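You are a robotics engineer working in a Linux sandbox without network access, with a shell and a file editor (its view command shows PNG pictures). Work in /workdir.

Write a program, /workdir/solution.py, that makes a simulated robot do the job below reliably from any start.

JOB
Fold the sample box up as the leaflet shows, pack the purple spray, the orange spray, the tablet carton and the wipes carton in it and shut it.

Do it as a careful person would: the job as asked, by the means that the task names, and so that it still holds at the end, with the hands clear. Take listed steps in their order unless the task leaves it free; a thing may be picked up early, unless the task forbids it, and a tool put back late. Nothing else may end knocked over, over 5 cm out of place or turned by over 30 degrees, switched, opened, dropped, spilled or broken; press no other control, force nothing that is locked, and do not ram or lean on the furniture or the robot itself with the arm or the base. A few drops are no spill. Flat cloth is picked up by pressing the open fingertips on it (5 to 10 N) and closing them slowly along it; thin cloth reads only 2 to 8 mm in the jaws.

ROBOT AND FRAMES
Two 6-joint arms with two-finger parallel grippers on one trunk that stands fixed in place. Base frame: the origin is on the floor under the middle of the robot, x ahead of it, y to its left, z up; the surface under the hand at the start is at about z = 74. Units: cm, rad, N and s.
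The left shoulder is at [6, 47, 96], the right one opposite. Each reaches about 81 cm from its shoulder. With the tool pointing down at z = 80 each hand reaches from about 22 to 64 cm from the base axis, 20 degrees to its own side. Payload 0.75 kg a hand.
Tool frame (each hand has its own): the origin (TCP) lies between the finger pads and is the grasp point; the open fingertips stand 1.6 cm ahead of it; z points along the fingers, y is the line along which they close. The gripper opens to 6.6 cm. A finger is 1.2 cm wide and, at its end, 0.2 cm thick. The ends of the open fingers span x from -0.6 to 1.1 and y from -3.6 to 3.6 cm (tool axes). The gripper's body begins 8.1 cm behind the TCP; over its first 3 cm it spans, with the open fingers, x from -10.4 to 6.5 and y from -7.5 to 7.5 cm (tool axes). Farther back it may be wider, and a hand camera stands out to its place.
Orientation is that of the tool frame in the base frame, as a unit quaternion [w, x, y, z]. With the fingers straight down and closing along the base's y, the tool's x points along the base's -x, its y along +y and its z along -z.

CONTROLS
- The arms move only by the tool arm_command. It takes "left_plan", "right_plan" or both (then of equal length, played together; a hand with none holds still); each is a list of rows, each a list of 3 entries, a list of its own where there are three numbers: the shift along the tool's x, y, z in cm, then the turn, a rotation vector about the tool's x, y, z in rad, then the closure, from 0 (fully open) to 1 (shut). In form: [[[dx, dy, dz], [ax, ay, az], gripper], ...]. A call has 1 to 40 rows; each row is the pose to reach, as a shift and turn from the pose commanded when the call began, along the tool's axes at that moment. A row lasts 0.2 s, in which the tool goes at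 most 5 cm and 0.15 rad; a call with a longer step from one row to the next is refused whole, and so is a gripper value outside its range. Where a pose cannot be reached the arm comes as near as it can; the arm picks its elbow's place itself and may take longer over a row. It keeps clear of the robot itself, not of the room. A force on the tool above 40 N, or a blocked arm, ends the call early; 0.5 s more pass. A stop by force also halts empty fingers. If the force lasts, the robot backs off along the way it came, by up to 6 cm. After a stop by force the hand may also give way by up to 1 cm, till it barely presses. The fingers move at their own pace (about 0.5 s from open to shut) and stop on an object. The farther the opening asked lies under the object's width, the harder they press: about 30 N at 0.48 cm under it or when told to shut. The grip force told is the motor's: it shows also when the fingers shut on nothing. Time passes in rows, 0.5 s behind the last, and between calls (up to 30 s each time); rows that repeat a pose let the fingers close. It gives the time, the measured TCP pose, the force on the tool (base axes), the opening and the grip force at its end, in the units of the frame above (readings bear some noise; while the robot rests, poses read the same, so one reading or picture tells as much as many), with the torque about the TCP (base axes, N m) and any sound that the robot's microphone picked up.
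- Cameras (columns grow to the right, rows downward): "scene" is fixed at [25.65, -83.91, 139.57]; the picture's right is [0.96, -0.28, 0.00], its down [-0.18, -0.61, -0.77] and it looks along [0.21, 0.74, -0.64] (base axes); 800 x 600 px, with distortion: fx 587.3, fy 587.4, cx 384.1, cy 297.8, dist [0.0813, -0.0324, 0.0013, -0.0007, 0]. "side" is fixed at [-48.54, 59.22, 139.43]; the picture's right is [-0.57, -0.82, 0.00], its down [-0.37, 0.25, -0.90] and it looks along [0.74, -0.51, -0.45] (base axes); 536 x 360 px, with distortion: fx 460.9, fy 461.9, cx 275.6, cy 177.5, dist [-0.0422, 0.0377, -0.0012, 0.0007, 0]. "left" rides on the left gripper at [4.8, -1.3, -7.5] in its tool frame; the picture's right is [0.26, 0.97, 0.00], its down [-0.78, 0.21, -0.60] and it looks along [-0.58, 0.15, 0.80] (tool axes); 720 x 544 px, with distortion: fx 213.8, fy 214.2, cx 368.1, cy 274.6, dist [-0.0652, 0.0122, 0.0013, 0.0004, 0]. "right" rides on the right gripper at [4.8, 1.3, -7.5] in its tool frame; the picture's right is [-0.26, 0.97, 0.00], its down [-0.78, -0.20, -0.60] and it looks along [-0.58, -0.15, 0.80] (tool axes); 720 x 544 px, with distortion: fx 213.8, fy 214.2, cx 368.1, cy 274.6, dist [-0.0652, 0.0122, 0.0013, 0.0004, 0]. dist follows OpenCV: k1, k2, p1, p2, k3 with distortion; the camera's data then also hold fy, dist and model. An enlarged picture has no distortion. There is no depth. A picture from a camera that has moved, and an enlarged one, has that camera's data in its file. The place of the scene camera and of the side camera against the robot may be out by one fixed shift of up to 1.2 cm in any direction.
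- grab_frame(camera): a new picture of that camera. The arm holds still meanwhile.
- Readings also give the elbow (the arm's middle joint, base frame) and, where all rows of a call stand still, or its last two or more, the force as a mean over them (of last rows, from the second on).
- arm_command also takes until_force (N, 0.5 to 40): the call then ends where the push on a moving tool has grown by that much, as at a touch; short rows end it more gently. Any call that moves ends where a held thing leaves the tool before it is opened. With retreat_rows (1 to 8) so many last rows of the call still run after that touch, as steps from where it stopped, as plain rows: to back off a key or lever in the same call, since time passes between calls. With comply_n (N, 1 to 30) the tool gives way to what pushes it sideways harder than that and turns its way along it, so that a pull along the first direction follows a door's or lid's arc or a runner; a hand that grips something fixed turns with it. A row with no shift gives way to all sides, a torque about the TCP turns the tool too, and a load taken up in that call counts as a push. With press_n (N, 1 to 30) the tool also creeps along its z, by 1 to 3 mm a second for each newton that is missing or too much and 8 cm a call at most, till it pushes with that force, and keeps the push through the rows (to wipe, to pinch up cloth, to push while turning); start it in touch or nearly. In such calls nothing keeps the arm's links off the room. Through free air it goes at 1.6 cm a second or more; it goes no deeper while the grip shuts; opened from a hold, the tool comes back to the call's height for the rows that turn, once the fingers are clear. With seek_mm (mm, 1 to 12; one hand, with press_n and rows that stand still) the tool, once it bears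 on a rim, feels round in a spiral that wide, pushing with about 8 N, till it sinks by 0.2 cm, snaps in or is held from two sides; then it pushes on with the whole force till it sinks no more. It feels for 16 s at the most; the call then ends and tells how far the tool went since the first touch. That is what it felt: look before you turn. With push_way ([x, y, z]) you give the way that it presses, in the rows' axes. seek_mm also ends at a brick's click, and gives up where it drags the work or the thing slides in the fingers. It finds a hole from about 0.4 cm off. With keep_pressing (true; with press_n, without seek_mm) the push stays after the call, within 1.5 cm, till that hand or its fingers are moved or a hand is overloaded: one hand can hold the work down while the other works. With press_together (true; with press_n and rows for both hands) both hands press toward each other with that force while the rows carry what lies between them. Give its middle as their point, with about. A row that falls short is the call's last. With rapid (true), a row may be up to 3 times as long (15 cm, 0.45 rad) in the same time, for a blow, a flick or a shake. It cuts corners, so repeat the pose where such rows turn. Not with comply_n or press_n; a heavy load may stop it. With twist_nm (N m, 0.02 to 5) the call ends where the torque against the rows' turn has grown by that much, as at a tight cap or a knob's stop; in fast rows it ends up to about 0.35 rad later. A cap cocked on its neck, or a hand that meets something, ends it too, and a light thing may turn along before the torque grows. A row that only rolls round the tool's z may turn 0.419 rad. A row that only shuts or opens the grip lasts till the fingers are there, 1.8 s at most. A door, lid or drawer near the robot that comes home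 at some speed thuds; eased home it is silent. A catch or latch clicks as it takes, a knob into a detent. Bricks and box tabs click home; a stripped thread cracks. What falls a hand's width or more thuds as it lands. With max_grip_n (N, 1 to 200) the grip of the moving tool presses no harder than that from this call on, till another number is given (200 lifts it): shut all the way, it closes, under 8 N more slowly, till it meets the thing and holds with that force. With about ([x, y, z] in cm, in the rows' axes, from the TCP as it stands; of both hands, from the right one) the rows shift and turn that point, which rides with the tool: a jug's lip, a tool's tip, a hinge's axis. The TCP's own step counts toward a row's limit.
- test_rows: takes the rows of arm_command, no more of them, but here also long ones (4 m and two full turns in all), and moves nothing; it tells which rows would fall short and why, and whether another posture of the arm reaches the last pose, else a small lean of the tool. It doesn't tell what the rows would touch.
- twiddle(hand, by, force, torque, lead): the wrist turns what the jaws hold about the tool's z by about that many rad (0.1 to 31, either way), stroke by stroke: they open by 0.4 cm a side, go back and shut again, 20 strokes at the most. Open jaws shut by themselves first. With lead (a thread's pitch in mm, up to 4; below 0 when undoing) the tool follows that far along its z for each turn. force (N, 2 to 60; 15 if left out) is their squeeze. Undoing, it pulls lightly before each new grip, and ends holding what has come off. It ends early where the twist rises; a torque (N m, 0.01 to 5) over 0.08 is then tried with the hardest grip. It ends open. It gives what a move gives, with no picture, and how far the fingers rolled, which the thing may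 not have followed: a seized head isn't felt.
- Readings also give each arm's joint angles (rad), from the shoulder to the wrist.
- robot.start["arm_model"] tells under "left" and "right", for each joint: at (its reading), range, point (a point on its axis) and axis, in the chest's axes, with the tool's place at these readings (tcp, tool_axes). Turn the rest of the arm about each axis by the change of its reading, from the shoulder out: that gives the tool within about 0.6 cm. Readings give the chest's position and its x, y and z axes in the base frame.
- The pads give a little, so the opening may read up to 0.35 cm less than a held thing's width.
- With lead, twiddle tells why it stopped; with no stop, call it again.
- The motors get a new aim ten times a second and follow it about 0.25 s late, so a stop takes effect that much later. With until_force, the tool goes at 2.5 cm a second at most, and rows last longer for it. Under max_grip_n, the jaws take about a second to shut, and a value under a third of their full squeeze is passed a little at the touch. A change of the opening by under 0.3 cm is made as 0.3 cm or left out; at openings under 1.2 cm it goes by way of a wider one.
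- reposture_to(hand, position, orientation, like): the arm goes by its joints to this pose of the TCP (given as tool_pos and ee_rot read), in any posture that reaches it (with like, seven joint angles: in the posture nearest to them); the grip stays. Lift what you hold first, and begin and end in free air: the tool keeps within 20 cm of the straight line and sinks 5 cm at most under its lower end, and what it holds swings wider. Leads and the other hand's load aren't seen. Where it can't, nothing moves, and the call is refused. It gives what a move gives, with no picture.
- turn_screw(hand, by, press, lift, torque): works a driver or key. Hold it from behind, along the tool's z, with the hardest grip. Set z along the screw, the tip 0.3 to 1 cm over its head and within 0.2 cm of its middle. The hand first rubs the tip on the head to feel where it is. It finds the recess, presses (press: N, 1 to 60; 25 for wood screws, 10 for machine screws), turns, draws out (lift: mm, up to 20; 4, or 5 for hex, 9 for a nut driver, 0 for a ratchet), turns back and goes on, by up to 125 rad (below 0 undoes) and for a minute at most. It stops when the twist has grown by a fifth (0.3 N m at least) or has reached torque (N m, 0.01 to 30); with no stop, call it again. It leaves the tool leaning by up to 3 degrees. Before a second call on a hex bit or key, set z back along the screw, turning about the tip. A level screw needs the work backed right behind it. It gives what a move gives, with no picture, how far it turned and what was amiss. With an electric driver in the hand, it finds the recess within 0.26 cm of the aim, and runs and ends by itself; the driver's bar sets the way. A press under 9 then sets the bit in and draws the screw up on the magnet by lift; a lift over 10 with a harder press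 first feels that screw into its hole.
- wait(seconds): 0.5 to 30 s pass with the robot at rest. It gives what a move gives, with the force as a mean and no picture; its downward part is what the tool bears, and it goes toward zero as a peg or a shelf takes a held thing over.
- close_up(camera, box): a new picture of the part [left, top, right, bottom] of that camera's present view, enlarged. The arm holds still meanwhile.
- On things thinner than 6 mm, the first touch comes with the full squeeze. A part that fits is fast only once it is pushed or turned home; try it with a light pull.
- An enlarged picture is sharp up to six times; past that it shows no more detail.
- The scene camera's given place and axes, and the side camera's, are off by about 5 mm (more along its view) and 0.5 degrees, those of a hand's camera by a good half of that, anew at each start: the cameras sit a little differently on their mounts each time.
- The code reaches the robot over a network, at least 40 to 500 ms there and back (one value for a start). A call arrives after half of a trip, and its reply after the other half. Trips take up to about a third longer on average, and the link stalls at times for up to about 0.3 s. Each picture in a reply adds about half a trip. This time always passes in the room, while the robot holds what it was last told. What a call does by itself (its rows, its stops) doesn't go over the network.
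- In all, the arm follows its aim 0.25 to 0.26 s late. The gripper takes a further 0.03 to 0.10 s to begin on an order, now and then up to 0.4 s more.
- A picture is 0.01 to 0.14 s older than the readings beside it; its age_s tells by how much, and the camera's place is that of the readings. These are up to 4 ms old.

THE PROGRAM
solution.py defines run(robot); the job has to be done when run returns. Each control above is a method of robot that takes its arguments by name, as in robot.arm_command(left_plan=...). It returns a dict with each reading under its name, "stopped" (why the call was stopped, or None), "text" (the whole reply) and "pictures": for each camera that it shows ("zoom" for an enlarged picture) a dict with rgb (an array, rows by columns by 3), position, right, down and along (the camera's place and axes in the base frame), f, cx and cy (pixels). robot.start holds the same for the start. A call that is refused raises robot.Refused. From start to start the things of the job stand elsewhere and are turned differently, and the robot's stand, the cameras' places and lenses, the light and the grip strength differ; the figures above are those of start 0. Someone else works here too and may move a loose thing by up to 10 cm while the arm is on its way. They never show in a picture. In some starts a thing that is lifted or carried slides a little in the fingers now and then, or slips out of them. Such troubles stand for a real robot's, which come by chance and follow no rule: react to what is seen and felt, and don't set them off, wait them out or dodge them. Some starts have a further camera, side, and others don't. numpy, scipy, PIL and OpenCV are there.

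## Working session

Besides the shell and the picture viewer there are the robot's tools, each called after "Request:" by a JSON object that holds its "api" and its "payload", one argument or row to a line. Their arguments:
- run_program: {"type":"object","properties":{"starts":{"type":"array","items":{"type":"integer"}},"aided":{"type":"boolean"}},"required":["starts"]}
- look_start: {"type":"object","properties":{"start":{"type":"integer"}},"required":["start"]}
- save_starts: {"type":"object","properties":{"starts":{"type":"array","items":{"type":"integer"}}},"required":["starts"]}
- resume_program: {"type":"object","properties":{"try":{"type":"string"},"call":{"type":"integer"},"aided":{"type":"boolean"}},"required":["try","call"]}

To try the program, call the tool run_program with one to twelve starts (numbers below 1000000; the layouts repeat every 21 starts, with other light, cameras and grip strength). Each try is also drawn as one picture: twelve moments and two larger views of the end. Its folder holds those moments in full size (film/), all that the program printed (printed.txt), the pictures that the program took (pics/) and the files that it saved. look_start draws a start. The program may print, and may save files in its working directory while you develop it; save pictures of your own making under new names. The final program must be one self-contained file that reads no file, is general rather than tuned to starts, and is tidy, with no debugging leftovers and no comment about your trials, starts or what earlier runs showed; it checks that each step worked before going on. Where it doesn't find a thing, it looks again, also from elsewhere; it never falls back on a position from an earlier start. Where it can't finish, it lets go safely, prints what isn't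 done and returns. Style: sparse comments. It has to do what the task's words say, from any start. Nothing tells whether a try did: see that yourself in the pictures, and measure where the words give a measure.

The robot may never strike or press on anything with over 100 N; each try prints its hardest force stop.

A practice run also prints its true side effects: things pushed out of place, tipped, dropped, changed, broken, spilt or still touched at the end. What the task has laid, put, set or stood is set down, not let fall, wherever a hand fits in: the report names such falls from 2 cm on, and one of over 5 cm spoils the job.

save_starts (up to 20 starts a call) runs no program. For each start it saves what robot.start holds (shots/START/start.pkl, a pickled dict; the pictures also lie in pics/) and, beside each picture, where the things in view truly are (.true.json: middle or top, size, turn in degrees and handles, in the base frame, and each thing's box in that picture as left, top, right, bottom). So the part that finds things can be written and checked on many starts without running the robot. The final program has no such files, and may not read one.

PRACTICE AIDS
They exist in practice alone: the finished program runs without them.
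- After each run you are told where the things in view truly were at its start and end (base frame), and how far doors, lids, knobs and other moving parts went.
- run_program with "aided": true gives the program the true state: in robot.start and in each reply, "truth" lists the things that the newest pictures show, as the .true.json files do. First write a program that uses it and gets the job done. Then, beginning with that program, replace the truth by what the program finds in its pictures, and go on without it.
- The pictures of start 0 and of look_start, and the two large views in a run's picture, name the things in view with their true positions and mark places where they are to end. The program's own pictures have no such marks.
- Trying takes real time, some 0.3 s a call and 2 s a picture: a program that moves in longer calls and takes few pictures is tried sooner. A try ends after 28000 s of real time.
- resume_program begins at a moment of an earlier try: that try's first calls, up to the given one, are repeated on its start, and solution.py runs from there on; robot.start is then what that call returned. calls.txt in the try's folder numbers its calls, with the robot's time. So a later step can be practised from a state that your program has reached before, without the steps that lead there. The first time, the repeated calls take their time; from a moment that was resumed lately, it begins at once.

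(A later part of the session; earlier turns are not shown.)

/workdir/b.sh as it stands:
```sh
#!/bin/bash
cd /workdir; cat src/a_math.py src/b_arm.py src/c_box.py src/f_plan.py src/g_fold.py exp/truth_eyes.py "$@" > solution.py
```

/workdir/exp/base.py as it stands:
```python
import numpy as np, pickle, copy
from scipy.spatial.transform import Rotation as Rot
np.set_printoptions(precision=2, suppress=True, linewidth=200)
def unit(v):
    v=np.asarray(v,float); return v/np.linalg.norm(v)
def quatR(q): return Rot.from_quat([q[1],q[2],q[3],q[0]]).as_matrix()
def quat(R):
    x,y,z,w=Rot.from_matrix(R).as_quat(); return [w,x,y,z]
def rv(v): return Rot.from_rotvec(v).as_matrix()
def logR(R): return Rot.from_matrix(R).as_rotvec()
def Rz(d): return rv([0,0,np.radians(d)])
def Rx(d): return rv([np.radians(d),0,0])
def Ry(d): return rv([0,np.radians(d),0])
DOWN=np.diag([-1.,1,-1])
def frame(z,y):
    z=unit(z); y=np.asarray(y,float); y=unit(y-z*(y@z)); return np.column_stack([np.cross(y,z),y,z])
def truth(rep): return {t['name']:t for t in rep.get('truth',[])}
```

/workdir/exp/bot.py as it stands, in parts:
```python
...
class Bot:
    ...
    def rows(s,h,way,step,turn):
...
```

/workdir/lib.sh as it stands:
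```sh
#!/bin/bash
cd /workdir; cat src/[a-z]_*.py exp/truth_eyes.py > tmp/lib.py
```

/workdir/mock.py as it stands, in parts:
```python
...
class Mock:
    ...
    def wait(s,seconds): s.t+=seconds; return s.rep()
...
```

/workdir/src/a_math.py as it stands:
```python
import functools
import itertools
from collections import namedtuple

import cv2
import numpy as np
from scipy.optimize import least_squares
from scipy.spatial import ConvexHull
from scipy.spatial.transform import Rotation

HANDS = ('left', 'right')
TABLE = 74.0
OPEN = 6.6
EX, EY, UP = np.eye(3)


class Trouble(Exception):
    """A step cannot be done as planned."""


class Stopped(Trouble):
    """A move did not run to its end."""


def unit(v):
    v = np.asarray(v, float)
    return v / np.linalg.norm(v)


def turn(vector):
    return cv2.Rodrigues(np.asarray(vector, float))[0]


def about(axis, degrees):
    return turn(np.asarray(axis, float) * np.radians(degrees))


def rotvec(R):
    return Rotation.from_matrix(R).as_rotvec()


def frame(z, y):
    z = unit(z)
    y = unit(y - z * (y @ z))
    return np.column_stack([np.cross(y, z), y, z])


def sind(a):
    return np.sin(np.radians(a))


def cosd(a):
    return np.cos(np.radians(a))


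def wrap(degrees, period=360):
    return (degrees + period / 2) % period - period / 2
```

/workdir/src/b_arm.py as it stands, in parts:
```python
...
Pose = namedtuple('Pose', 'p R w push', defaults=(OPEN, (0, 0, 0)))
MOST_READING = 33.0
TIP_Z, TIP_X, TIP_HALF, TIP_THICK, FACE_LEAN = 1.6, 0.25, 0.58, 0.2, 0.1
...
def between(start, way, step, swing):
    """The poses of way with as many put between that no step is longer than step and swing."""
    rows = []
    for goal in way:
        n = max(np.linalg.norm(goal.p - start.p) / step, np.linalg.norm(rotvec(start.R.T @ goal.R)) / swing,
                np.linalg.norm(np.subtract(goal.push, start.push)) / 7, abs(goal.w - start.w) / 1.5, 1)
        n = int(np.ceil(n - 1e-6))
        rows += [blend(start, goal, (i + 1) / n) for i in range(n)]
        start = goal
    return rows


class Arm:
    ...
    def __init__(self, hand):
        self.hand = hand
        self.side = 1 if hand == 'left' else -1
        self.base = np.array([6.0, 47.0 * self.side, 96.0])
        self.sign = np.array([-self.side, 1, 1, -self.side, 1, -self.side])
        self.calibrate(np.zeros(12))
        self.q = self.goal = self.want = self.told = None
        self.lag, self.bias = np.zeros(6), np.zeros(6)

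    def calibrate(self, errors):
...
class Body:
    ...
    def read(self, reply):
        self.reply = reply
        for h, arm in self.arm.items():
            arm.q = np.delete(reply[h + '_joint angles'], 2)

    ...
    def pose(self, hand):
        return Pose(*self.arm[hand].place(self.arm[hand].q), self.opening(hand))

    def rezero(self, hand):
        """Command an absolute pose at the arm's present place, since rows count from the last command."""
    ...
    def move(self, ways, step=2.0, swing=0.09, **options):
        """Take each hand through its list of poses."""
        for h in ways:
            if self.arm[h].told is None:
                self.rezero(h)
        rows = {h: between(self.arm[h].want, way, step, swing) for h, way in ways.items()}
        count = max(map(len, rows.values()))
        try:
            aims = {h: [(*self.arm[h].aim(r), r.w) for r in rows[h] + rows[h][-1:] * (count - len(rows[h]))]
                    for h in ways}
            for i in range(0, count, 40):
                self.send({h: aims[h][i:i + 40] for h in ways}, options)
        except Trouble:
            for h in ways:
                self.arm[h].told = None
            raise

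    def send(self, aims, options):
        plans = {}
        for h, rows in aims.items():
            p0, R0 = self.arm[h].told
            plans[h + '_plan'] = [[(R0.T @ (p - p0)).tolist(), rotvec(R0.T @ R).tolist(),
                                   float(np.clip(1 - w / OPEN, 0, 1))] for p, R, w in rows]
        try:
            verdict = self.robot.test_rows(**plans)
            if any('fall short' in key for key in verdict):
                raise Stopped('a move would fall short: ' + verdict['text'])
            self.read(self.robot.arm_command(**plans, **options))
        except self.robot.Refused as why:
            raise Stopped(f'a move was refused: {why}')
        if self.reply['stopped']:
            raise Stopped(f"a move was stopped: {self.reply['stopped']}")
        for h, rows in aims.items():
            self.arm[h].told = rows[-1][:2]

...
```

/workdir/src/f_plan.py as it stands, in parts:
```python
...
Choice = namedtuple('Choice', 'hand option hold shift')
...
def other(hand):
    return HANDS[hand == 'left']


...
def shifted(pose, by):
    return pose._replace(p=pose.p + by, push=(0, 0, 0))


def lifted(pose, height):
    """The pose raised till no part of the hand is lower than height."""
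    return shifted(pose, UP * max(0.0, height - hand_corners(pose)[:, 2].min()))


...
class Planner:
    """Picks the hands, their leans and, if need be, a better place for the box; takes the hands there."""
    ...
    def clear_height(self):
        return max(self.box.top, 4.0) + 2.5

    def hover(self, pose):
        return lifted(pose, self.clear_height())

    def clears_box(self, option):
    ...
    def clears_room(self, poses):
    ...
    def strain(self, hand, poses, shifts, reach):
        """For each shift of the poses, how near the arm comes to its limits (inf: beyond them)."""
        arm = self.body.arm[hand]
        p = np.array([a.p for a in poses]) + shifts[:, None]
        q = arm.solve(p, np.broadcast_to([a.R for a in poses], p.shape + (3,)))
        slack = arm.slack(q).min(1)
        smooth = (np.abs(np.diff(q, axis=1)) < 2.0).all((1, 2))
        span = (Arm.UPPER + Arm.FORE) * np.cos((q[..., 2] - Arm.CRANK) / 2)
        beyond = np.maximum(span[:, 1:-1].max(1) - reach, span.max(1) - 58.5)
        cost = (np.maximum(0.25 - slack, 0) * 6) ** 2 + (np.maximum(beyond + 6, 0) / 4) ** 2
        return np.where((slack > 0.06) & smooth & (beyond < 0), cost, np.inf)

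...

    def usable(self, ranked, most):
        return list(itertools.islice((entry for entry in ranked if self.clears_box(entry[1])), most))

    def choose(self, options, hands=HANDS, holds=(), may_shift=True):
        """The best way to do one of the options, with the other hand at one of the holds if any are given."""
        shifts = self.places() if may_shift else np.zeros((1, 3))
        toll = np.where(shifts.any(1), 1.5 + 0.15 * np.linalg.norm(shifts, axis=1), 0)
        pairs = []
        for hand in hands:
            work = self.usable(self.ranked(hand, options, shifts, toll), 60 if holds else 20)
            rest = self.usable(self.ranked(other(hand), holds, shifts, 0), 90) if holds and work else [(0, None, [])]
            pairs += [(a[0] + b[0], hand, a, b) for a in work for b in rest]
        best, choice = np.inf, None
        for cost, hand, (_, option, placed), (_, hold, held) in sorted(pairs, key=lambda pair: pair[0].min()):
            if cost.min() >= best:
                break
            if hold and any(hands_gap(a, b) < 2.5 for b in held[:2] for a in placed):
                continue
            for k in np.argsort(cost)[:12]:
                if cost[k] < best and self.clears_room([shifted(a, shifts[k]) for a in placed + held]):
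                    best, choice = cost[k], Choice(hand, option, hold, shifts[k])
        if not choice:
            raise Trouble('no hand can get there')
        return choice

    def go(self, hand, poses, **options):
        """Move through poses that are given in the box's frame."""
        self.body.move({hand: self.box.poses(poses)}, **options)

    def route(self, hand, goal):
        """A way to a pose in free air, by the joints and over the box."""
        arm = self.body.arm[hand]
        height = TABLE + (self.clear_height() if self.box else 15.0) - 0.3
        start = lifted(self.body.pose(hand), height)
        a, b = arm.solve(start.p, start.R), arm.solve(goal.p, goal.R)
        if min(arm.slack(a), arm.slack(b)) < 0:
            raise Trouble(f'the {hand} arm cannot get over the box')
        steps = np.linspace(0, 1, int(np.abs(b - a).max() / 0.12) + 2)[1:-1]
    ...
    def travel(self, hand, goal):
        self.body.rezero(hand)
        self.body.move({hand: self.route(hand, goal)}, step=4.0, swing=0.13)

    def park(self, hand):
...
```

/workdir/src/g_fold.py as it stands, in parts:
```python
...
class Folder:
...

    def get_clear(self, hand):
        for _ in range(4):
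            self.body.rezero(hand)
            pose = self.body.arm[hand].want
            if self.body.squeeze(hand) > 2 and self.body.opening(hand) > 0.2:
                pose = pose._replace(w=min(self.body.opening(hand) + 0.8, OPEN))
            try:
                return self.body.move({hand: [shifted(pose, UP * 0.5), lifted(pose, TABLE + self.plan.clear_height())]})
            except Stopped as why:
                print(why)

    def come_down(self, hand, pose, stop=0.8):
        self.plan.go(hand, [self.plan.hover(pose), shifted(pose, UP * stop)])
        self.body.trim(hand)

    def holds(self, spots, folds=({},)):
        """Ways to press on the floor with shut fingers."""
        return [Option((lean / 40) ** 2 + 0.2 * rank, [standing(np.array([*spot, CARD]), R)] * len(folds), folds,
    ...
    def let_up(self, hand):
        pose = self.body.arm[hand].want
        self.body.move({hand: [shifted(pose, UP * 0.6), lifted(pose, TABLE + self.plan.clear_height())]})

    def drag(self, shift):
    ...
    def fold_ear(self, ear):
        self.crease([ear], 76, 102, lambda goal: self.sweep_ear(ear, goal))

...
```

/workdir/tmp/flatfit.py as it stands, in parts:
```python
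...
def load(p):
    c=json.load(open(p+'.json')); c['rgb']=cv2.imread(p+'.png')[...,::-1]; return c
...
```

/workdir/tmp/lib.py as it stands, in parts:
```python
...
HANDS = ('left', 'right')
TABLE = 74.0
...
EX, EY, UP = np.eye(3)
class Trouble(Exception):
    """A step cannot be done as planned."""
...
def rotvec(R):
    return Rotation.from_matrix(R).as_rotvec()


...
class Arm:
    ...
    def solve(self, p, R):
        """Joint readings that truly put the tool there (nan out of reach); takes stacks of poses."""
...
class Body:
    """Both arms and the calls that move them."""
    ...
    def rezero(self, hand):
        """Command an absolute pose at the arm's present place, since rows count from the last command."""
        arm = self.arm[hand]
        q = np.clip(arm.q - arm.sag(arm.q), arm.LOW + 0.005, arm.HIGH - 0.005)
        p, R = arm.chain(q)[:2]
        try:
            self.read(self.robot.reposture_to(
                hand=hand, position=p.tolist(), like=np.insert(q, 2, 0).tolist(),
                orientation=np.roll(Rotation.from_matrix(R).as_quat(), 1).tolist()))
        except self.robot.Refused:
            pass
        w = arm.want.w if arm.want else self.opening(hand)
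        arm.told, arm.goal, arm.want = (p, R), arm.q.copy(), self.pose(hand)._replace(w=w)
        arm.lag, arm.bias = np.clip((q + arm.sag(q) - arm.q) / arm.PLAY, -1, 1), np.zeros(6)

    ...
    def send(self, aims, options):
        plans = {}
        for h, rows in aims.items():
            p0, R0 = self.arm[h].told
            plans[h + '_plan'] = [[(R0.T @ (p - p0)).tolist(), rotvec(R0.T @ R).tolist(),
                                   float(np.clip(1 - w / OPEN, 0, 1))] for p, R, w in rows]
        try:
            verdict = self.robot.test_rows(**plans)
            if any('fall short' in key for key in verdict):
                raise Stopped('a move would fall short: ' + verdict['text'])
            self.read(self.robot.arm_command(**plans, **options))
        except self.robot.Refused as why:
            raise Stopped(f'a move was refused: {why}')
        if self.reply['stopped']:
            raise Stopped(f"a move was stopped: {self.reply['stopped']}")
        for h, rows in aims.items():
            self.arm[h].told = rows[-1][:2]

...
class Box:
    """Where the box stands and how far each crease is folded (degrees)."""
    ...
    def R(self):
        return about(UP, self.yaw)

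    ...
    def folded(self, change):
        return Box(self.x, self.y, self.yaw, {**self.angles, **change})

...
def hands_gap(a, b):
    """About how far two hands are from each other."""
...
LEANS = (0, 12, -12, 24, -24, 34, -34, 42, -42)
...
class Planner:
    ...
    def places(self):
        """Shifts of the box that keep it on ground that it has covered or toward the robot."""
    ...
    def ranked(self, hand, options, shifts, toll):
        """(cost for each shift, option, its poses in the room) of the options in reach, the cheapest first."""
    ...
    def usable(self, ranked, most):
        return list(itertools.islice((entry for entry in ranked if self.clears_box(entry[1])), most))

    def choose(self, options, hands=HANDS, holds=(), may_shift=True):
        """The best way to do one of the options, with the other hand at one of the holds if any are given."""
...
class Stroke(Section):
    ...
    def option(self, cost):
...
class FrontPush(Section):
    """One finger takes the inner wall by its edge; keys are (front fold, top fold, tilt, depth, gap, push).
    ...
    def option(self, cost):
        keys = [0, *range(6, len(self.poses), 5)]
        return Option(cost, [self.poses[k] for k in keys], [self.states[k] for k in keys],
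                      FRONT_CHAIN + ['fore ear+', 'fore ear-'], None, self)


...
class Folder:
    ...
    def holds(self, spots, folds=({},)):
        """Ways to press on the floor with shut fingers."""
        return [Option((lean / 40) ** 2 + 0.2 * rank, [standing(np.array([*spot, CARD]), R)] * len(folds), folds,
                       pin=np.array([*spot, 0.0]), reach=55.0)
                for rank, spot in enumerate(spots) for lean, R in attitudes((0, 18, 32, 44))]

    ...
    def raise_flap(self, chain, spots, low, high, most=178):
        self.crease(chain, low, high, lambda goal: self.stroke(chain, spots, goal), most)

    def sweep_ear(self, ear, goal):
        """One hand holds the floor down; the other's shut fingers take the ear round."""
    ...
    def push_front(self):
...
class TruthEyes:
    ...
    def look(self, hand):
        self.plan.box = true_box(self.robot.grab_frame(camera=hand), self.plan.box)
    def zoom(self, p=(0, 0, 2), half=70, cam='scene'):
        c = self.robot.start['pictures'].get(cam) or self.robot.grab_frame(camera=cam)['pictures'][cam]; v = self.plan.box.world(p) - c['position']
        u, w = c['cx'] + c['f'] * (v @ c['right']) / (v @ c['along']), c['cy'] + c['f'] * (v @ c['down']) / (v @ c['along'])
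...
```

```bash
cd /workdir && cut -c1-200 runs/034_start9/printed.txt | head -12; cut -d' ' -f1,2,4 runs/034_start9/calls.txt | grep -v test_rows | sed -n '42,140p' | sed 's/arm_command/A/;s/reposture_to/R/;s/grab_frame/G/' | tr '\n' ';'
```

```text
a move was stopped: stopped in row 5 (right hand): the force on the tool passed its limit at 40 N (the readings are from after the stop); the commanded pose is now the measured one
right lean 0 plan 62 4/5.81/7N 23/5.66/12N 36/5.55/7N 57/5.18/5N | (39.3,-9.5,-5) side-=25
a move was stopped: stopped in row 36 (right hand): the force on the tool passed its limit at 40 N (the readings are from after the stop); the commanded pose is now the measured one
a move was stopped: stopped in row 3 (right hand): the force on the tool passed its limit at 41 N (the readings are from after the stop); the commanded pose is now the measured one
right lean -12 plan 146 137/1.48(1.60)/5N | (43.7,-9.3,-5) side-=79
a move would fall short: right hand would fall short: row 31 (row 31: joint 6 at its end (1 is at the shoulder); short by 0.1 cm and 1.169 rad; another posture of the arm reaches the last pose)
a move would fall short: right hand would fall short: row 31 (row 31: joint 6 at its end (1 is at the shoulder); short by 0.1 cm and 1.169 rad; another posture of the arm reaches the last pose)
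a move would fall short: right hand would fall short: row 31 (row 31: joint 6 at its end (1 is at the shoulder); short by 0.1 cm and 1.169 rad; another posture of the arm reaches the last pose)
a move would fall short: right hand would fall short: row 31 (row 31: joint 6 at its end (1 is at the shoulder); short by 0.1 cm and 1.169 rad; another posture of the arm reaches the last pose)
a move would fall short: right hand would fall short: row 31 (row 31: joint 6 at its end (1 is at the shoulder); short by 0.1 cm and 1.169 rad; another posture of the arm reaches the last pose)
a move would fall short: right hand would fall short: row 31 (row 31: joint 6 at its end (1 is at the shoulder); short by 0.1 cm and 1.169 rad; another posture of the arm reaches the last pose)
a move would fall short: right hand would fall short: row 31 (row 31: joint 6 at its end (1 is at the shoulder); short by 0.1 cm and 1.169 rad; another posture of the arm reaches the last pose)
70 89.8 R;72 93.9 A;73 94.0 G;75 95.7 A;77 99.2 A;79 101.2 A;80 101.3 G;81 102.8 R;83 103.9 A;84 104.0 G;86 105.8 A;88 107.5 A;90 109.4 A;91 109.5 G;92 110.8 R;94 115.2 A;95 115.3 G;97 117.2 A;99 119.3 A;100 120.2 R;102 121.2 A;103 122.0 R;105 123.8 A;106 123.9 G;107 125.2 R;109 126.3 A;110 126.4 G;112 128.2 A;114 129.9 A;116 131.0 A;118 132.3 A;120 135.1 A;122 137.0 A;124 139.5 A;126 141.0 A;128 142.9 A;129 143.1 G;130 144.5 R;132 147.2 A;133 147.3 G;135 149.0 A;137 150.8 A;139 158.5 A;140 159.3 R;142 160.4 A;143 161.2 R;145 162.9 A;146 163.0 G;147 164.4 R;149 173.1 A;151 175.6 A;152 175.7 G;154 177.4 A;156 179.1 A;158 180.4 A;159 181.2 R;161 182.3 A;162 183.1 R;164 184.8 A;165 184.9 G;166 186.2 R;168 188.1 A;169 188.2 G;171 189.9 A;173 191.6 A;175 200.3 A;177 206.4 A;179 214.5 A;181 216.4 A;182 216.5 G;183 219.0 R;185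 222.9 A;186 223.0 G;188 224.8 A;190 228.9 A;192 230.8 A;193 230.9 G;194 233.3 R;196 234.2 R;198 235.3 A;199 236.1 R;201 237.7 A;202 237.8 G;203 240.1 R;205 241.1 R;207 242.2 A;208 243.0 R;210 244.2 A;211 244.2 G;212 246.7 R;214 247.6 R;216 248.7 A;217 249.5 R;219 250.6 A;220 250.7 G;221 253.0 R;223 253.9 R;225 255.1 A;226 255.9 R;
```

```bash
cd /workdir && cat > exp/m7.py <<'E'
ANGLES={'side+':77,'side-':78,'fore ear+':-6,'rear ear+':-6}
def run(robot):
    body = Body(robot) if 'left_joint angles' in robot.start else None
    if not body:
        st=robot.start; robot.start={**robot.wait(seconds=.5),**st}; body=Body(robot)
    plan = Planner(body); eyes = TruthEyes(plan); f = Folder(plan, eyes)
    print({h:body.arm[h].q for h in HANDS})
    old=plan.route
    def route(hand,goal):
        r=old(hand,goal); arm=body.arm[hand]; print(hand,len(r)); print(np.array([arm.solve(a.p,a.R) for a in r])[::4]); return r
    plan.route=route
    try: f.sweep_ear('fore ear+',159)
    except Stopped as e: print(str(e)[:150])
E
./b.sh exp/m7.py
```

```text
(no output)
```

Request:
{"api": "resume_program", "payload": {
  "try": "034_start9",
  "call": 192,
  "aided": true
}}

```text
start 9: the program ran to its end; ended at 233 s after 2 calls; force stops 3, the hardest at 41 N; side effects: none; picture: runs/035_start9/film.png
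truly, at the start (base frame, cm): sample box middle [38.3, -8.9, 74.1], turned 176.0 degrees; purple spray middle [27.6, 26.2, 76.1], turned -92.0 degrees; sample box inside top [38.3, -9.1, 74.3], turned 176.0 degrees; orange spray middle [27.4, 19.8, 76.1], turned -92.0 degrees; tablet carton middle [50.3, 14.1, 75.1], turned 4.0 degrees; wipes carton middle [51.7, 25.2, 75.0], turned 37.0 degrees; bottle rest middle [27.4, 23.0, 74.6], turned -92.0 degrees; sample box right side middle [26.3, -8.1, 74.1], turned to 0.0 degrees (shut 90.0, open 0.0); sample box right front ear middle [27.0, 2.6, 74.1], turned to -0.0 degrees (shut 90.0, open 0.0); sample box inner wall middle [39.4, 7.0, 74.1], turned to 0.0 degrees (shut 90.0, open 0.0); sample box right back ear middle [25.6, -18.6, 74.1], turned to 0.0 degrees (shut 90.0, open 0.0); sample box front wall middle [39.0, 1.6, 74.1], turned to -0.0 degrees (shut 90.0, open 0.0); sample box wall top middle [39.2, 4.4, 74.1], turned to -0.0 degrees (shut 90.0, open 0.0); sample box back wall middle [37.6, -19.5, 74.1], turned to -0.0 degrees (shut 90.0, open 0.0); sample box left side middle [50.3, -9.7, 74.1], turned to 0.0 degrees (shut 90.0, open 0.0); sample box right lid wing middle [25.9, -29.1, 74.1], turned to 0.0 degrees (shut 90.0, open 0.0)
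truly, at the end (base frame, cm): sample box middle [31.7, -7.2, 74.2], turned 179.0 degrees; purple spray middle [27.6, 26.2, 76.1], turned -92.0 degrees; sample box inside top [31.7, -7.4, 74.3], turned 179.0 degrees; orange spray middle [27.4, 19.8, 76.1], turned -92.0 degrees; tablet carton middle [50.3, 14.1, 75.1], turned 4.0 degrees; wipes carton middle [51.7, 25.2, 75.0], turned 37.0 degrees; sample box right side middle [21.5, -7.1, 76.5], turned to 78.4 degrees (shut 90.0, open 0.0); sample box left side middle [41.9, -7.3, 76.5], turned to 76.6 degrees (shut 90.0, open 0.0); sample box front wall middle [31.8, 3.3, 74.2], turned to 0.0 degrees (shut 90.0, open 0.0); sample box back wall middle [31.5, -17.8, 74.2], turned to 0.0 degrees (shut 90.0, open 0.0); sample box right front ear middle [21.6, 3.6, 76.5], turned to -0.8 degrees (shut 90.0, open 0.0); sample box right back ear middle [21.4, -17.6, 76.5], turned to -0.8 degrees (shut 90.0, open 0.0); sample box wall top middle [31.8, 6.1, 74.2], turned to -0.0 degrees (shut 90.0, open 0.0); sample box left front ear middle [42.3, 3.4, 76.4], turned to -6.3 degrees (shut 90.0, open 0.0); sample box left back ear middle [42.0, -17.8, 76.4], turned to -6.4 degrees (shut 90.0, open 0.0); sample box inner wall middle [31.8, 8.8, 74.2], turned to -0.0 degrees (shut 90.0, open 0.0)
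truly, parts that move: sample box right side turns from 90 (shut) to 0 (open) degrees: 0 at the start, 0 to 136.6 on the way, 78.4 at the end; sample box right front ear turns from 90 (shut) to 0 (open) degrees: -0 at the start, -0.8 to -0 on the way, -0.8 at the end; sample box inner wall turns from 90 (shut) to 0 (open) degrees: 0 at the start, 0 to 0 on the way, -0 at the end; sample box right back ear turns from 90 (shut) to 0 (open) degrees: 0 at the start, -4 to 0 on the way, -0.8 at the end; sample box front wall turns from 90 (shut) to 0 (open) degrees: -0 at the start, -0 to 0.2 on the way, 0 at the end; sample box wall top turns from 90 (shut) to 0 (open) degrees: -0 at the start, -0 to -0 on the way, -0 at the end; sample box back wall turns from 90 (shut) to 0 (open) degrees: -0 at the start, -0.1 to 0.1 on the way, 0 at the end; sample box left side turns from 90 (shut) to 0 (open) degrees: 0 at the start, 0 to 77.5 on the way, 76.6 at the end
{'left': array([ 0.48, -0.33,  2.24, -0.01,  1.29,  0.48]), 'right': array([ 1.09,  0.52,  1.64, -0.21,  0.94,  1.36])}
right 31
[[ 1.09  0.52  1.64 -0.21  0.94  1.36]
 [ 1.07  0.52  1.65 -0.17  0.95  0.89]
 [ 1.05  0.51  1.65 -0.14  0.96  0.42]
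 [ 1.03  0.51  1.66 -0.11  0.96 -0.05]
 [ 1.    0.5   1.67 -0.08  0.97 -0.51]
 [ 0.98  0.5   1.67 -0.04  0.97 -0.98]
 [ 0.96  0.49  1.68 -0.01  0.98 -1.45]
 [ 0.94  0.49  1.69  0.02  0.99 -1.92]]
right 31
[[ 1.09  0.52  1.64 -0.2   0.94  1.36]
 [ 1.07  0.52  1.64 -0.17  0.95  0.89]
 [ 1.05  0.51  1.65 -0.14  0.95  0.42]
 [ 1.03  0.51  1.66 -0.11  0.96 -0.05]
 [ 1.    0.5   1.67 -0.07  0.97 -0.51]
 [ 0.98  0.5   1.67 -0.04  0.97 -0.98]
 [ 0.96  0.49  1.68 -0.01  0.98 -1.45]
 [ 0.94  0.49  1.69  0.02  0.99 -1.92]]
a move would fall short: right hand would fall short: row 31 (row 31: joint 6 at its end (1 is at the shoulder); short by 0.1 cm and 1.169 rad; anothe
```

```bash
cd /workdir && python3 - <<'E'
s=open('src/b_arm.py').read()
s=s.replace("""            for i in range(0, count, 40):
                self.send({h: aims[h][i:i + 40] for h in ways}, options)
""","""            while count:
                turned = [max(np.linalg.norm(rotvec(self.arm[h].told[1].T @ aims[h][i][1])) for h in ways)
                          for i in range(min(count, 40))]
                n = next((i for i, angle in enumerate(turned) if angle > 2.6), len(turned))
                self.send({h: aims[h][:n] for h in ways}, options)
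                aims, count = {h: aims[h][n:] for h in ways}, count - n
""")
s=s.replace("""        if self.reply['stopped']:
""","""        for h in aims: #DEBUG
            if globals().get('FORCES') and np.linalg.norm(self.arm[h].want.push) > 1: print('   F', h, np.round(self.reply[h + '_force']), 'exp', np.round(-self.arm[h].expect), 'push', np.round(self.arm[h].want.push), 'off', self.pose(h).p - self.arm[h].want.p, 'lag', self.arm[h].lag, 'bias', self.arm[h].bias[:3] * 1000) #DEBUG
        if self.reply['stopped']:
""")
open('src/b_arm.py','w').write(s)
s=open('exp/truth_eyes.py').read()
s+='''def begin(robot):
    if 'left_joint angles' not in robot.start: robot.start = {**robot.wait(seconds=.5), **robot.start}
    body = Body(robot); plan = Planner(body); eyes = TruthEyes(plan)
    return body, plan, eyes, Folder(plan, eyes)
'''
open('exp/truth_eyes.py','w').write(s)
E
cat > exp/m7.py <<'E'
ANGLES={'side+':77,'fore ear+':-6,'rear ear+':-6}; FORCES=1
def run(robot):
    body,plan,eyes,f=begin(robot)
    f.raise_flap(['side-'], (0, 3, -3, 5.5, -5.5), 76, 86, 146)
E
./b.sh exp/m7.py
```

```text
(no output)
```

Request:
{"api": "resume_program", "payload": {
  "try": "034_start9",
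  "call": 91,
  "aided": true
}}

```text
start 9: the program ran to its end; ended at 198 s after 72 calls; force stops 2, the hardest at 40 N; side effects: none; picture: runs/036_start9/film.png
truly, at the start (base frame, cm): sample box middle [38.3, -8.9, 74.1], turned 176.0 degrees; purple spray middle [27.6, 26.2, 76.1], turned -92.0 degrees; sample box inside top [38.3, -9.1, 74.3], turned 176.0 degrees; orange spray middle [27.4, 19.8, 76.1], turned -92.0 degrees; tablet carton middle [50.3, 14.1, 75.1], turned 4.0 degrees; wipes carton middle [51.7, 25.2, 75.0], turned 37.0 degrees; bottle rest middle [27.4, 23.0, 74.6], turned -92.0 degrees; sample box right side middle [26.3, -8.1, 74.1], turned to 0.0 degrees (shut 90.0, open 0.0); sample box right front ear middle [27.0, 2.6, 74.1], turned to -0.0 degrees (shut 90.0, open 0.0); sample box inner wall middle [39.4, 7.0, 74.1], turned to 0.0 degrees (shut 90.0, open 0.0); sample box right back ear middle [25.6, -18.6, 74.1], turned to 0.0 degrees (shut 90.0, open 0.0); sample box front wall middle [39.0, 1.6, 74.1], turned to -0.0 degrees (shut 90.0, open 0.0); sample box wall top middle [39.2, 4.4, 74.1], turned to -0.0 degrees (shut 90.0, open 0.0); sample box back wall middle [37.6, -19.5, 74.1], turned to -0.0 degrees (shut 90.0, open 0.0); sample box left side middle [50.3, -9.7, 74.1], turned to 0.0 degrees (shut 90.0, open 0.0); sample box right lid wing middle [25.9, -29.1, 74.1], turned to 0.0 degrees (shut 90.0, open 0.0)
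truly, at the end (base frame, cm): sample box middle [44.2, -8.7, 74.2], turned 174.0 degrees; purple spray middle [27.6, 26.2, 76.1], turned -92.0 degrees; sample box inside top [44.2, -8.9, 74.3], turned 174.0 degrees; orange spray middle [27.4, 19.8, 76.1], turned -92.0 degrees; tablet carton middle [50.3, 14.1, 75.1], turned 4.0 degrees; wipes carton middle [51.7, 25.2, 75.0], turned 37.0 degrees; sample box right back ear middle [33.2, -18.2, 76.5], turned to 0.2 degrees (shut 90.0, open 0.0); sample box right side middle [34.2, -7.7, 76.5], turned to 81.0 degrees (shut 90.0, open 0.0); sample box back wall middle [43.2, -19.2, 74.2], turned to -0.0 degrees (shut 90.0, open 0.0); sample box right front ear middle [35.3, 3.0, 76.5], turned to -0.4 degrees (shut 90.0, open 0.0); sample box right lid wing middle [31.2, -28.5, 74.2], turned to 0.1 degrees (shut 90.0, open 0.0); sample box lid middle [42.2, -29.2, 74.1], turned to 0.0 degrees (shut 90.0, open 0.0); sample box left side middle [54.4, -9.7, 76.5], turned to 76.4 degrees (shut 90.0, open 0.0); sample box left back ear middle [53.7, -20.2, 76.4], turned to -6.4 degrees (shut 90.0, open 0.0); sample box front wall middle [45.2, 1.8, 74.2], turned to 0.4 degrees (shut 90.0, open 0.0); sample box wall top middle [45.5, 4.6, 74.2], turned to 0.6 degrees (shut 90.0, open 0.0)
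truly, parts that move: sample box right side turns from 90 (shut) to 0 (open) degrees: 0 at the start, 0 to 141.7 on the way, 81 at the end; sample box right front ear turns from 90 (shut) to 0 (open) degrees: -0 at the start, -15 to 0.1 on the way, -0.4 at the end; sample box inner wall turns from 90 (shut) to 0 (open) degrees: 0 at the start, 0 to 0.6 on the way, 0.6 at the end; sample box right back ear turns from 90 (shut) to 0 (open) degrees: 0 at the start, -15 to 0.2 on the way, 0.2 at the end; sample box front wall turns from 90 (shut) to 0 (open) degrees: -0 at the start, -0 to 0.4 on the way, 0.4 at the end; sample box wall top turns from 90 (shut) to 0 (open) degrees: -0 at the start, -0 to 0.6 on the way, 0.6 at the end; sample box back wall turns from 90 (shut) to 0 (open) degrees: -0 at the start, -0 to -0 on the way, -0 at the end; sample box left side turns from 90 (shut) to 0 (open) degrees: 0 at the start, 0 to 77.5 on the way, 76.4 at the end
.08  0.17] lag [-1.  1.  1. -1. -1.  1.] bias [-2.79 -1.5   2.15]
   F right [-14. -16.  29.] exp [-15. -19.  24.] push [  0.   0. -21.] off [-0.25  0.03  0.15] lag [-1.  1. -1.  1.  1. -1.] bias [-2.79 -1.5   2.15]
   F right [-14. -16.  24.] exp [-16. -18.  23.] push [  0.   0. -21.] off [-0.27  0.02  0.06] lag [-1.  1. -1.  1.  1. -1.] bias [-2.79 -1.5   2.15]
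   F right [-16. -14.  23.] exp [-19. -18.  23.] push [  0.   0. -21.] off [-0.21  0.02 -0.02] lag [-1.  1. -1.  1.  1. -1.] bias [-2.79 -1.5   2.15]
   F right [-15. -12.  22.] exp [-21. -17.  23.] push [  0.   0. -21.] off [-0.24  0.04 -0.07] lag [-1.  1. -1.  1.  1. -1.] bias [-2.79 -1.5   2.15]
   F right [-17. -10.  21.] exp [-25. -18.  25.] push [  0.   0. -21.] off [-0.41  0.11 -0.09] lag [-1.  1. -1.  1.  1. -1.] bias [-2.79 -1.5   2.15]
   F right [13. 10.  4.] exp [26. 17.  3.] push [  0.   0. -12.] off [-0.13  0.15 -0.03] lag [ 1. -1.  1.  1. -1.  1.] bias [-2.79 -1.5   2.15]
right lean 0 plan 62 4/5.74/8N 22/5.62/13N 36/5.48/8N 56/5.14/5N | (39.5,-9.4,-4) side-=24
   F right [ -6. -10.  30.] exp [ 2.  6. 23.] push [  0.   0. -16.] off [-0.01 -0.23  0.14] lag [-1.  1.  1. -1.  1. -1.] bias [-2.38 -2.34  3.82]
   F right [14.  9. -0.] exp [-27. -17.  22.] push [  0.   0. -16.] off [-0.54  0.51  1.25] lag [-1.  1. -1.  1.  1.  1.] bias [-2.38 -2.34  3.82]
a move was stopped: stopped in row 40 (right hand): the force on the tool passed its limit at 40 N (the readings are from after the stop); the commanded pose is now the measured one
   F right [-2. -3. 29.] exp [ 2.  6. 23.] push [  0.   0. -16.] off [-0.05 -0.17  0.06] lag [-1.  1.  1. -1.  1. -1.] bias [-1.8  -2.24  2.22]
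   F right [-20. -10.  18.] exp [-29. -16.  22.] push [  0.   0. -16.] off [-0.46  0.2  -0.17] lag [-1.  1. -1.  1.  1.  1.] bias [-1.8  -2.24  2.22]
   F right [ 8. 10.  7.] exp [17. 16.  3.] push [  0.   0. -12.] off [0.14 0.16 0.12] lag [ 1. -1.  1. -1. -1.  1.] bias [-1.8  -2.24  2.22]
right lean -12 plan 128 127/1.74(2.00)/0N | (43.1,-8.9,-6) side-=65
   F right [-6. -8. 26.] exp [ 3.  6. 23.] push [  0.   0. -16.] off [ 0.06 -0.19  0.12] lag [-1.  1.  1. -1.  1. -1.] bias [-1.91 -1.32  2.14]
   F right [4. 2. 1.] exp [-34. -17.  22.] push [  0.   0. -16.] off [-0.51  0.11 -0.11] lag [-1.  1. -1. -1.  1.  1.] bias [-1.91 -1.32  2.14]
a move was stopped: stopped in row 34 (right hand): the force on the tool passed its limit at 40 N (the readings are from after the stop); the commanded pose is now the measured one
```

```bash
cd /workdir && cut -c1-170 runs/036_start9/printed.txt | (head -2; echo ...; tail -5)
```

```text
   F right [-1. -6. 35.] exp [ 3.  9. 32.] push [  0.   0. -21.] off [ 0.13 -0.08  0.17] lag [-1.  1.  1. -1. -1.  1.] bias [-2.79 -1.5   2.15]
   F right [-14. -16.  29.] exp [-15. -19.  24.] push [  0.   0. -21.] off [-0.25  0.03  0.15] lag [-1.  1. -1.  1.  1. -1.] bias [-2.79 -1.5   2.15]
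...
```

```bash
cd /workdir && cut -c1-170 runs/036_start9/printed.txt | tail -n +17
```

```text
   F right [4. 2. 1.] exp [-34. -17.  22.] push [  0.   0. -16.] off [-0.51  0.11 -0.11] lag [-1.  1. -1. -1.  1.  1.] bias [-1.91 -1.32  2.14]
a move was stopped: stopped in row 34 (right hand): the force on the tool passed its limit at 40 N (the readings are from after the stop); the commanded pose is now the m
```

```bash
cd /workdir && python3 - <<'E'
s=open('src/b_arm.py').read()
s=s.replace("MOST_READING = 33.0","MOST_READING = 31.0")
s=s.replace("start.push)) / 7,","start.push)) / 5,")
s=s.replace("""        self.q = self.goal = self.want = self.told = None
""","""        self.q = self.goal = self.want = self.told = None
        self.trail = []
""")
s=s.replace("""        count = max(map(len, rows.values()))
""","""        count = max(map(len, rows.values()))
        for h in ways:
            self.arm[h].trail += rows[h]
""")
open('src/b_arm.py','w').write(s)
s=open('src/f_plan.py').read()
s=s.replace("""        self.body.move({hand: self.route(hand, goal)}, step=4.0, swing=0.13)
""","""        self.body.arm[hand].trail = []
        self.body.move({hand: self.route(hand, goal)}, step=4.0, swing=0.13)
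        self.body.arm[hand].trail = []
""")
s=s.replace("""        beyond = np.maximum(span[:, 1:-1].max(1) - reach, span.max(1) - 58.5)
""","""        stretching = np.clip(np.diff(span[:, :-1]), 0, 3) * (reach < 56)
        beyond = np.maximum((span[:, 1:-1] + stretching).max(1) - reach, span.max(1) - 58.5)
""")
open('src/f_plan.py','w').write(s)
s=open('src/g_fold.py').read()
a=s.index("    def get_clear"); b=s.index("    def come_down")
s=s[:a]+'''    def get_clear(self, hand):
        """Go back along the way that the hand has come, then up."""
        arm = self.body.arm[hand]
        trail = arm.trail
        for _ in range(4):
            self.body.rezero(hand)
            here = self.body.pose(hand)
            apart = [np.linalg.norm(a.p - here.p) + 10 * np.linalg.norm(rotvec(a.R.T @ here.R)) for a in trail]
            trail = trail[:np.argmin(apart)] if trail else []
            back = [here] + [a._replace(w=max(a.w, here.w), push=np.multiply(a.push, 0.5)) for a in trail[::-2]]
            arm.trail = []
            try:
                return self.body.move({hand: back + [lifted(back[-1], TABLE + self.plan.clear_height())]})
            except Stopped as why:
                print(why)

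'''+s[b:]
s=s.replace("""        self.plan.go(hand, [self.plan.hover(pose), shifted(pose, UP * stop)])
""","""        self.body.arm[hand].trail = []
        self.plan.go(hand, [self.plan.hover(pose), shifted(pose, UP * stop)])
""")
s=s.replace("""        self.body.move({hand: [shifted(pose, UP * 0.6), lifted(pose, TABLE + self.plan.clear_height())]})
""","""        self.body.arm[hand].trail = []
        self.body.move({hand: [shifted(pose, UP * 0.6), lifted(pose, TABLE + self.plan.clear_height())]})
        self.body.arm[hand].trail = []
""")
open('src/g_fold.py','w').write(s)
E
cat > exp/m7.py <<'E'
BOX=(44.2,-8.7,-6); ANGLES={'side+':76,'side-':81,'fore ear+':-6,'rear ear+':-6}
def run(robot):
    body,plan,eyes,f=begin(robot)
    for ear in ('fore ear+', 'fore ear-', 'rear ear+', 'rear ear-'):
        f.fold_ear(ear)
    eyes.zoom()
E
./b.sh exp/m7.py; timeout 500 python3 mock.py 9 | cut -c1-150 | grep -v '^  '; tail -2 runs/036_start9/calls.txt
```

```text
left ear plan 159 bent (-6, 76) | (29.2,-8.7,-6) side+=76 fore ear+=89
left ear plan 159 bent (0, 81) | (36.7,-8.7,-6) side-=81 fore ear-=89
right ear plan 159 bent (-6, 76) | (36.7,-8.7,-6) side+=76 rear ear+=89
right ear plan 159 bent (0, 81) | (36.7,-8.7,-6) side-=81 rear ear-=89
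mock ok 187.60000000000005 70
162 198.1 s arm_command
163 198.2 s grab_frame
```

Request:
{"api": "resume_program", "payload": {
  "try": "036_start9",
  "call": 162,
  "aided": true
}}

```text
start 9: the program ran to its end; ended at 364 s after 135 calls; force stops 2, the hardest at 40 N; side effects: none; picture: runs/037_start9/film.png
truly, at the start (base frame, cm): sample box middle [38.3, -8.9, 74.1], turned 176.0 degrees; purple spray middle [27.6, 26.2, 76.1], turned -92.0 degrees; sample box inside top [38.3, -9.1, 74.3], turned 176.0 degrees; orange spray middle [27.4, 19.8, 76.1], turned -92.0 degrees; tablet carton middle [50.3, 14.1, 75.1], turned 4.0 degrees; wipes carton middle [51.7, 25.2, 75.0], turned 37.0 degrees; bottle rest middle [27.4, 23.0, 74.6], turned -92.0 degrees; sample box right side middle [26.3, -8.1, 74.1], turned to 0.0 degrees (shut 90.0, open 0.0); sample box right front ear middle [27.0, 2.6, 74.1], turned to -0.0 degrees (shut 90.0, open 0.0); sample box inner wall middle [39.4, 7.0, 74.1], turned to 0.0 degrees (shut 90.0, open 0.0); sample box right back ear middle [25.6, -18.6, 74.1], turned to 0.0 degrees (shut 90.0, open 0.0); sample box front wall middle [39.0, 1.6, 74.1], turned to -0.0 degrees (shut 90.0, open 0.0); sample box wall top middle [39.2, 4.4, 74.1], turned to -0.0 degrees (shut 90.0, open 0.0); sample box back wall middle [37.6, -19.5, 74.1], turned to -0.0 degrees (shut 90.0, open 0.0); sample box left side middle [50.3, -9.7, 74.1], turned to 0.0 degrees (shut 90.0, open 0.0); sample box right lid wing middle [25.9, -29.1, 74.1], turned to 0.0 degrees (shut 90.0, open 0.0)
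truly, at the end (base frame, cm): sample box middle [37.9, -7.6, 74.2], turned 179.0 degrees; purple spray middle [27.6, 26.2, 76.1], turned -92.0 degrees; sample box inside top [37.9, -7.8, 74.3], turned 179.0 degrees; orange spray middle [27.4, 19.8, 76.1], turned -92.0 degrees; tablet carton middle [50.3, 14.1, 75.1], turned 4.0 degrees; wipes carton middle [51.7, 25.2, 75.0], turned 37.0 degrees; sample box right back ear middle [29.9, -15.7, 77.2], turned to 81.4 degrees (shut 90.0, open 0.0); sample box front wall middle [38.2, 2.9, 74.2], turned to 0.0 degrees (shut 90.0, open 0.0); sample box left front ear middle [46.0, 0.6, 77.5], turned to 78.7 degrees (shut 90.0, open 0.0); sample box right front ear middle [30.5, 1.1, 77.3], turned to 76.1 degrees (shut 90.0, open 0.0); sample box wall top middle [38.2, 5.7, 74.2], turned to 0.6 degrees (shut 90.0, open 0.0); sample box back wall middle [37.7, -18.2, 74.2], turned to -0.0 degrees (shut 90.0, open 0.0); sample box inner wall middle [38.3, 8.4, 74.2], turned to 0.6 degrees (shut 90.0, open 0.0); sample box right side middle [27.5, -7.4, 76.5], turned to 72.8 degrees (shut 90.0, open 0.0); sample box left side middle [48.5, -7.9, 76.4], turned to 67.7 degrees (shut 90.0, open 0.0); sample box right lid wing middle [26.4, -28.3, 74.2], turned to 0.1 degrees (shut 90.0, open 0.0)
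truly, parts that move: sample box right side turns from 90 (shut) to 0 (open) degrees: 0 at the start, 0 to 141.7 on the way, 72.8 at the end; sample box right front ear turns from 90 (shut) to 0 (open) degrees: -0 at the start, -15 to 147.8 on the way, 76.1 at the end; sample box inner wall turns from 90 (shut) to 0 (open) degrees: 0 at the start, 0 to 0.6 on the way, 0.6 at the end; sample box right back ear turns from 90 (shut) to 0 (open) degrees: 0 at the start, -15 to 158.3 on the way, 81.4 at the end; sample box front wall turns from 90 (shut) to 0 (open) degrees: -0 at the start, -0 to 0.4 on the way, 0 at the end; sample box wall top turns from 90 (shut) to 0 (open) degrees: -0 at the start, -0 to 0.6 on the way, 0.6 at the end; sample box back wall turns from 90 (shut) to 0 (open) degrees: -0 at the start, -0 to -0 on the way, -0 at the end; sample box left side turns from 90 (shut) to 0 (open) degrees: 0 at the start, 0 to 77.1 on the way, 67.7 at the end
left ear plan 159 bent (153, 68) | (31.3,-8.3,0) side+=68 fore ear+=79
left ear plan 159 bent (148, 75) | (38.0,-7.7,-2) side-=74 fore ear-=76
right ear plan 159 bent (157, 70) | (38.0,-7.7,-2) side+=68 rear ear+=81
right ear plan 159 bent (158, 77) | (37.9,-7.6,-1) side-=73 rear ear-=81
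```

```bash
cd /workdir && ls runs/037_start9/pics | tail -5; tail -3 runs/037_start9/calls.txt
```

```text
334_right.png
335_scene.json
335_scene.png
336_zoom.json
336_zoom.png
295 363.2 s grab_frame
296 363.4 s grab_frame
297 363.5 s close_up
```

View /workdir/runs/037_start9/pics/336_zoom.png

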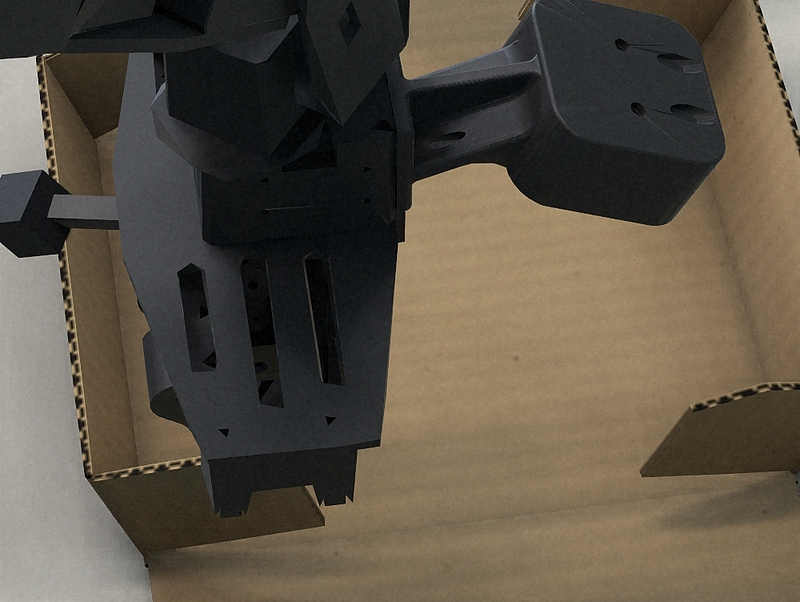

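```bash
cd /workdir && ./lib.sh && cat > tmp/t1.py <<'E'
exec(open('/workdir/tmp/lib.py').read())
import pickle
class R: 
    start=pickle.load(open('/workdir/shots/9/start.pkl','rb'))
body=Body(R); plan=Planner(body); eyes=TruthEyes(plan); f=Folder(plan,eyes)
for extra in ({}, {'front':8,'rim':12,'inner':12}):
  plan.box=Box(37.9,-7.6,-1).folded({'side+':68,'side-':73,'fore ear+':79,'fore ear-':76,'rear ear+':81,'rear ear-':81,**extra})
  sh=plan.places()
  ops=[FrontPush(plan.box, 0, lean, side).option((lean / 30) ** 2) for lean in LEANS for side in (1, -1)]
  hs=f.holds([(0, -3), (0, -5.5), (4, -3), (-4, -3)])
  for h in HANDS:
    r=plan.ranked(h,ops,sh,0); u=plan.usable(r,99); print(h,len(r),len(u),[(o.args.lean,o.args.side,round(c.min(),1),sh[c.argmin()][:2]) for c,o,p in u[:4]])
    r=plan.ranked(h,hs,sh,0); u=plan.usable(r,99); print(' hold',len(r),len(u))
  try: c=plan.choose(ops,HANDS,hs); print(c.hand,c.shift,c.option.args.lean,c.option.args.side,c.hold.pin)
  except Trouble as e: print(e)
E
python3 tmp/t1.py
```

```text
left 18 18 [(0, 1, np.float64(0.0), array([0., 0.])), (0, -1, np.float64(0.0), array([0., 0.])), (12, 1, np.float64(0.2), array([-10.5,  -4. ])), (12, -1, np.float64(0.2), array([0., 0.]))]
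 hold 122 54
right 0 0 []
 hold 716 99
left [0. 0. 0.] 0 1 [ 0. -3.  0.]
left 3 3 [(0, 1, np.float64(2.0), array([-10.5,   0. ])), (-42, -1, np.float64(2.3), array([-1.5,  0. ])), (12, 1, np.float64(2.3), array([-10.5,   0. ]))]
 hold 122 53
right 0 0 []
 hold 716 99
no hand can get there
```

```bash
cd /workdir && python3 - <<'E'
s=open('src/f_plan.py').read()
a=s.index("    def usable("); b=s.index("    def go(")
s=s[:a]+'''    def choose(self, options, hands=HANDS, holds=(), may_shift=True):
        """The best way to do one of the options, with the other hand at one of the holds if any are given."""
        shifts = self.places() if may_shift else np.zeros((1, 3))
        toll = np.where(shifts.any(1), 1.5 + 0.15 * np.linalg.norm(shifts, axis=1), 0)
        pairs, verdicts = [], {}
        for hand in hands:
            work = self.ranked(hand, options, shifts, toll)
            rest = self.ranked(other(hand), holds, shifts, 0) if holds and work else [(0 * toll, None, [])]
            costs = np.array([b[0] for b in rest]).reshape(-1, len(shifts))
            pairs += [(least, hand, a, b) for a in work for b, least in zip(rest, (a[0] + costs).min(1)) if least < np.inf]

        def usable(option):
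            if id(option) not in verdicts:
                verdicts[id(option)] = option is None or self.clears_box(option)
            return verdicts[id(option)]

        best, choice, patience = np.inf, None, 4000
        for least, hand, (cost, option, placed), (more, hold, held) in sorted(pairs, key=lambda pair: pair[0]):
            if least >= best or not patience:
                break
            if not (usable(option) and usable(hold)):
                continue
            patience -= 1
            if hold and any(hands_gap(a, b) < 2.0 for b in held[:2] for a in placed[::-1]):
                continue
            cost = cost + more
            for k in np.argsort(cost)[:30]:
                if cost[k] < best and self.clears_room([shifted(a, shifts[k]) for a in placed + held]):
                    best, choice = cost[k], Choice(hand, option, hold, shifts[k])
        if not choice:
            raise Trouble('no hand can get there')
        return choice

'''+s[b:]
open('src/f_plan.py','w').write(s)
E
cat > exp/m7.py <<'E'
BOX=(37.9,-7.6,-1); ANGLES={'side+':68,'side-':73,'fore ear+':79,'fore ear-':76,'rear ear+':81,'rear ear-':81}
def run(robot):
    body,plan,eyes,f=begin(robot)
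    f.push_front()
    f.push_front()
    eyes.zoom()
E
./b.sh exp/m7.py; time timeout 500 python3 mock.py 9 | cut -c1-150 | grep -v '^  '
```

```text
left front | (37.9,-7.6,-1) front=8 rim=12 inner=12
left front | (37.9,-7.6,-1) front=90 rim=90 inner=90
mock ok 85.59999999999997 38
real	0m1.726s
user	0m1.809s
sys	0m0.095s
```

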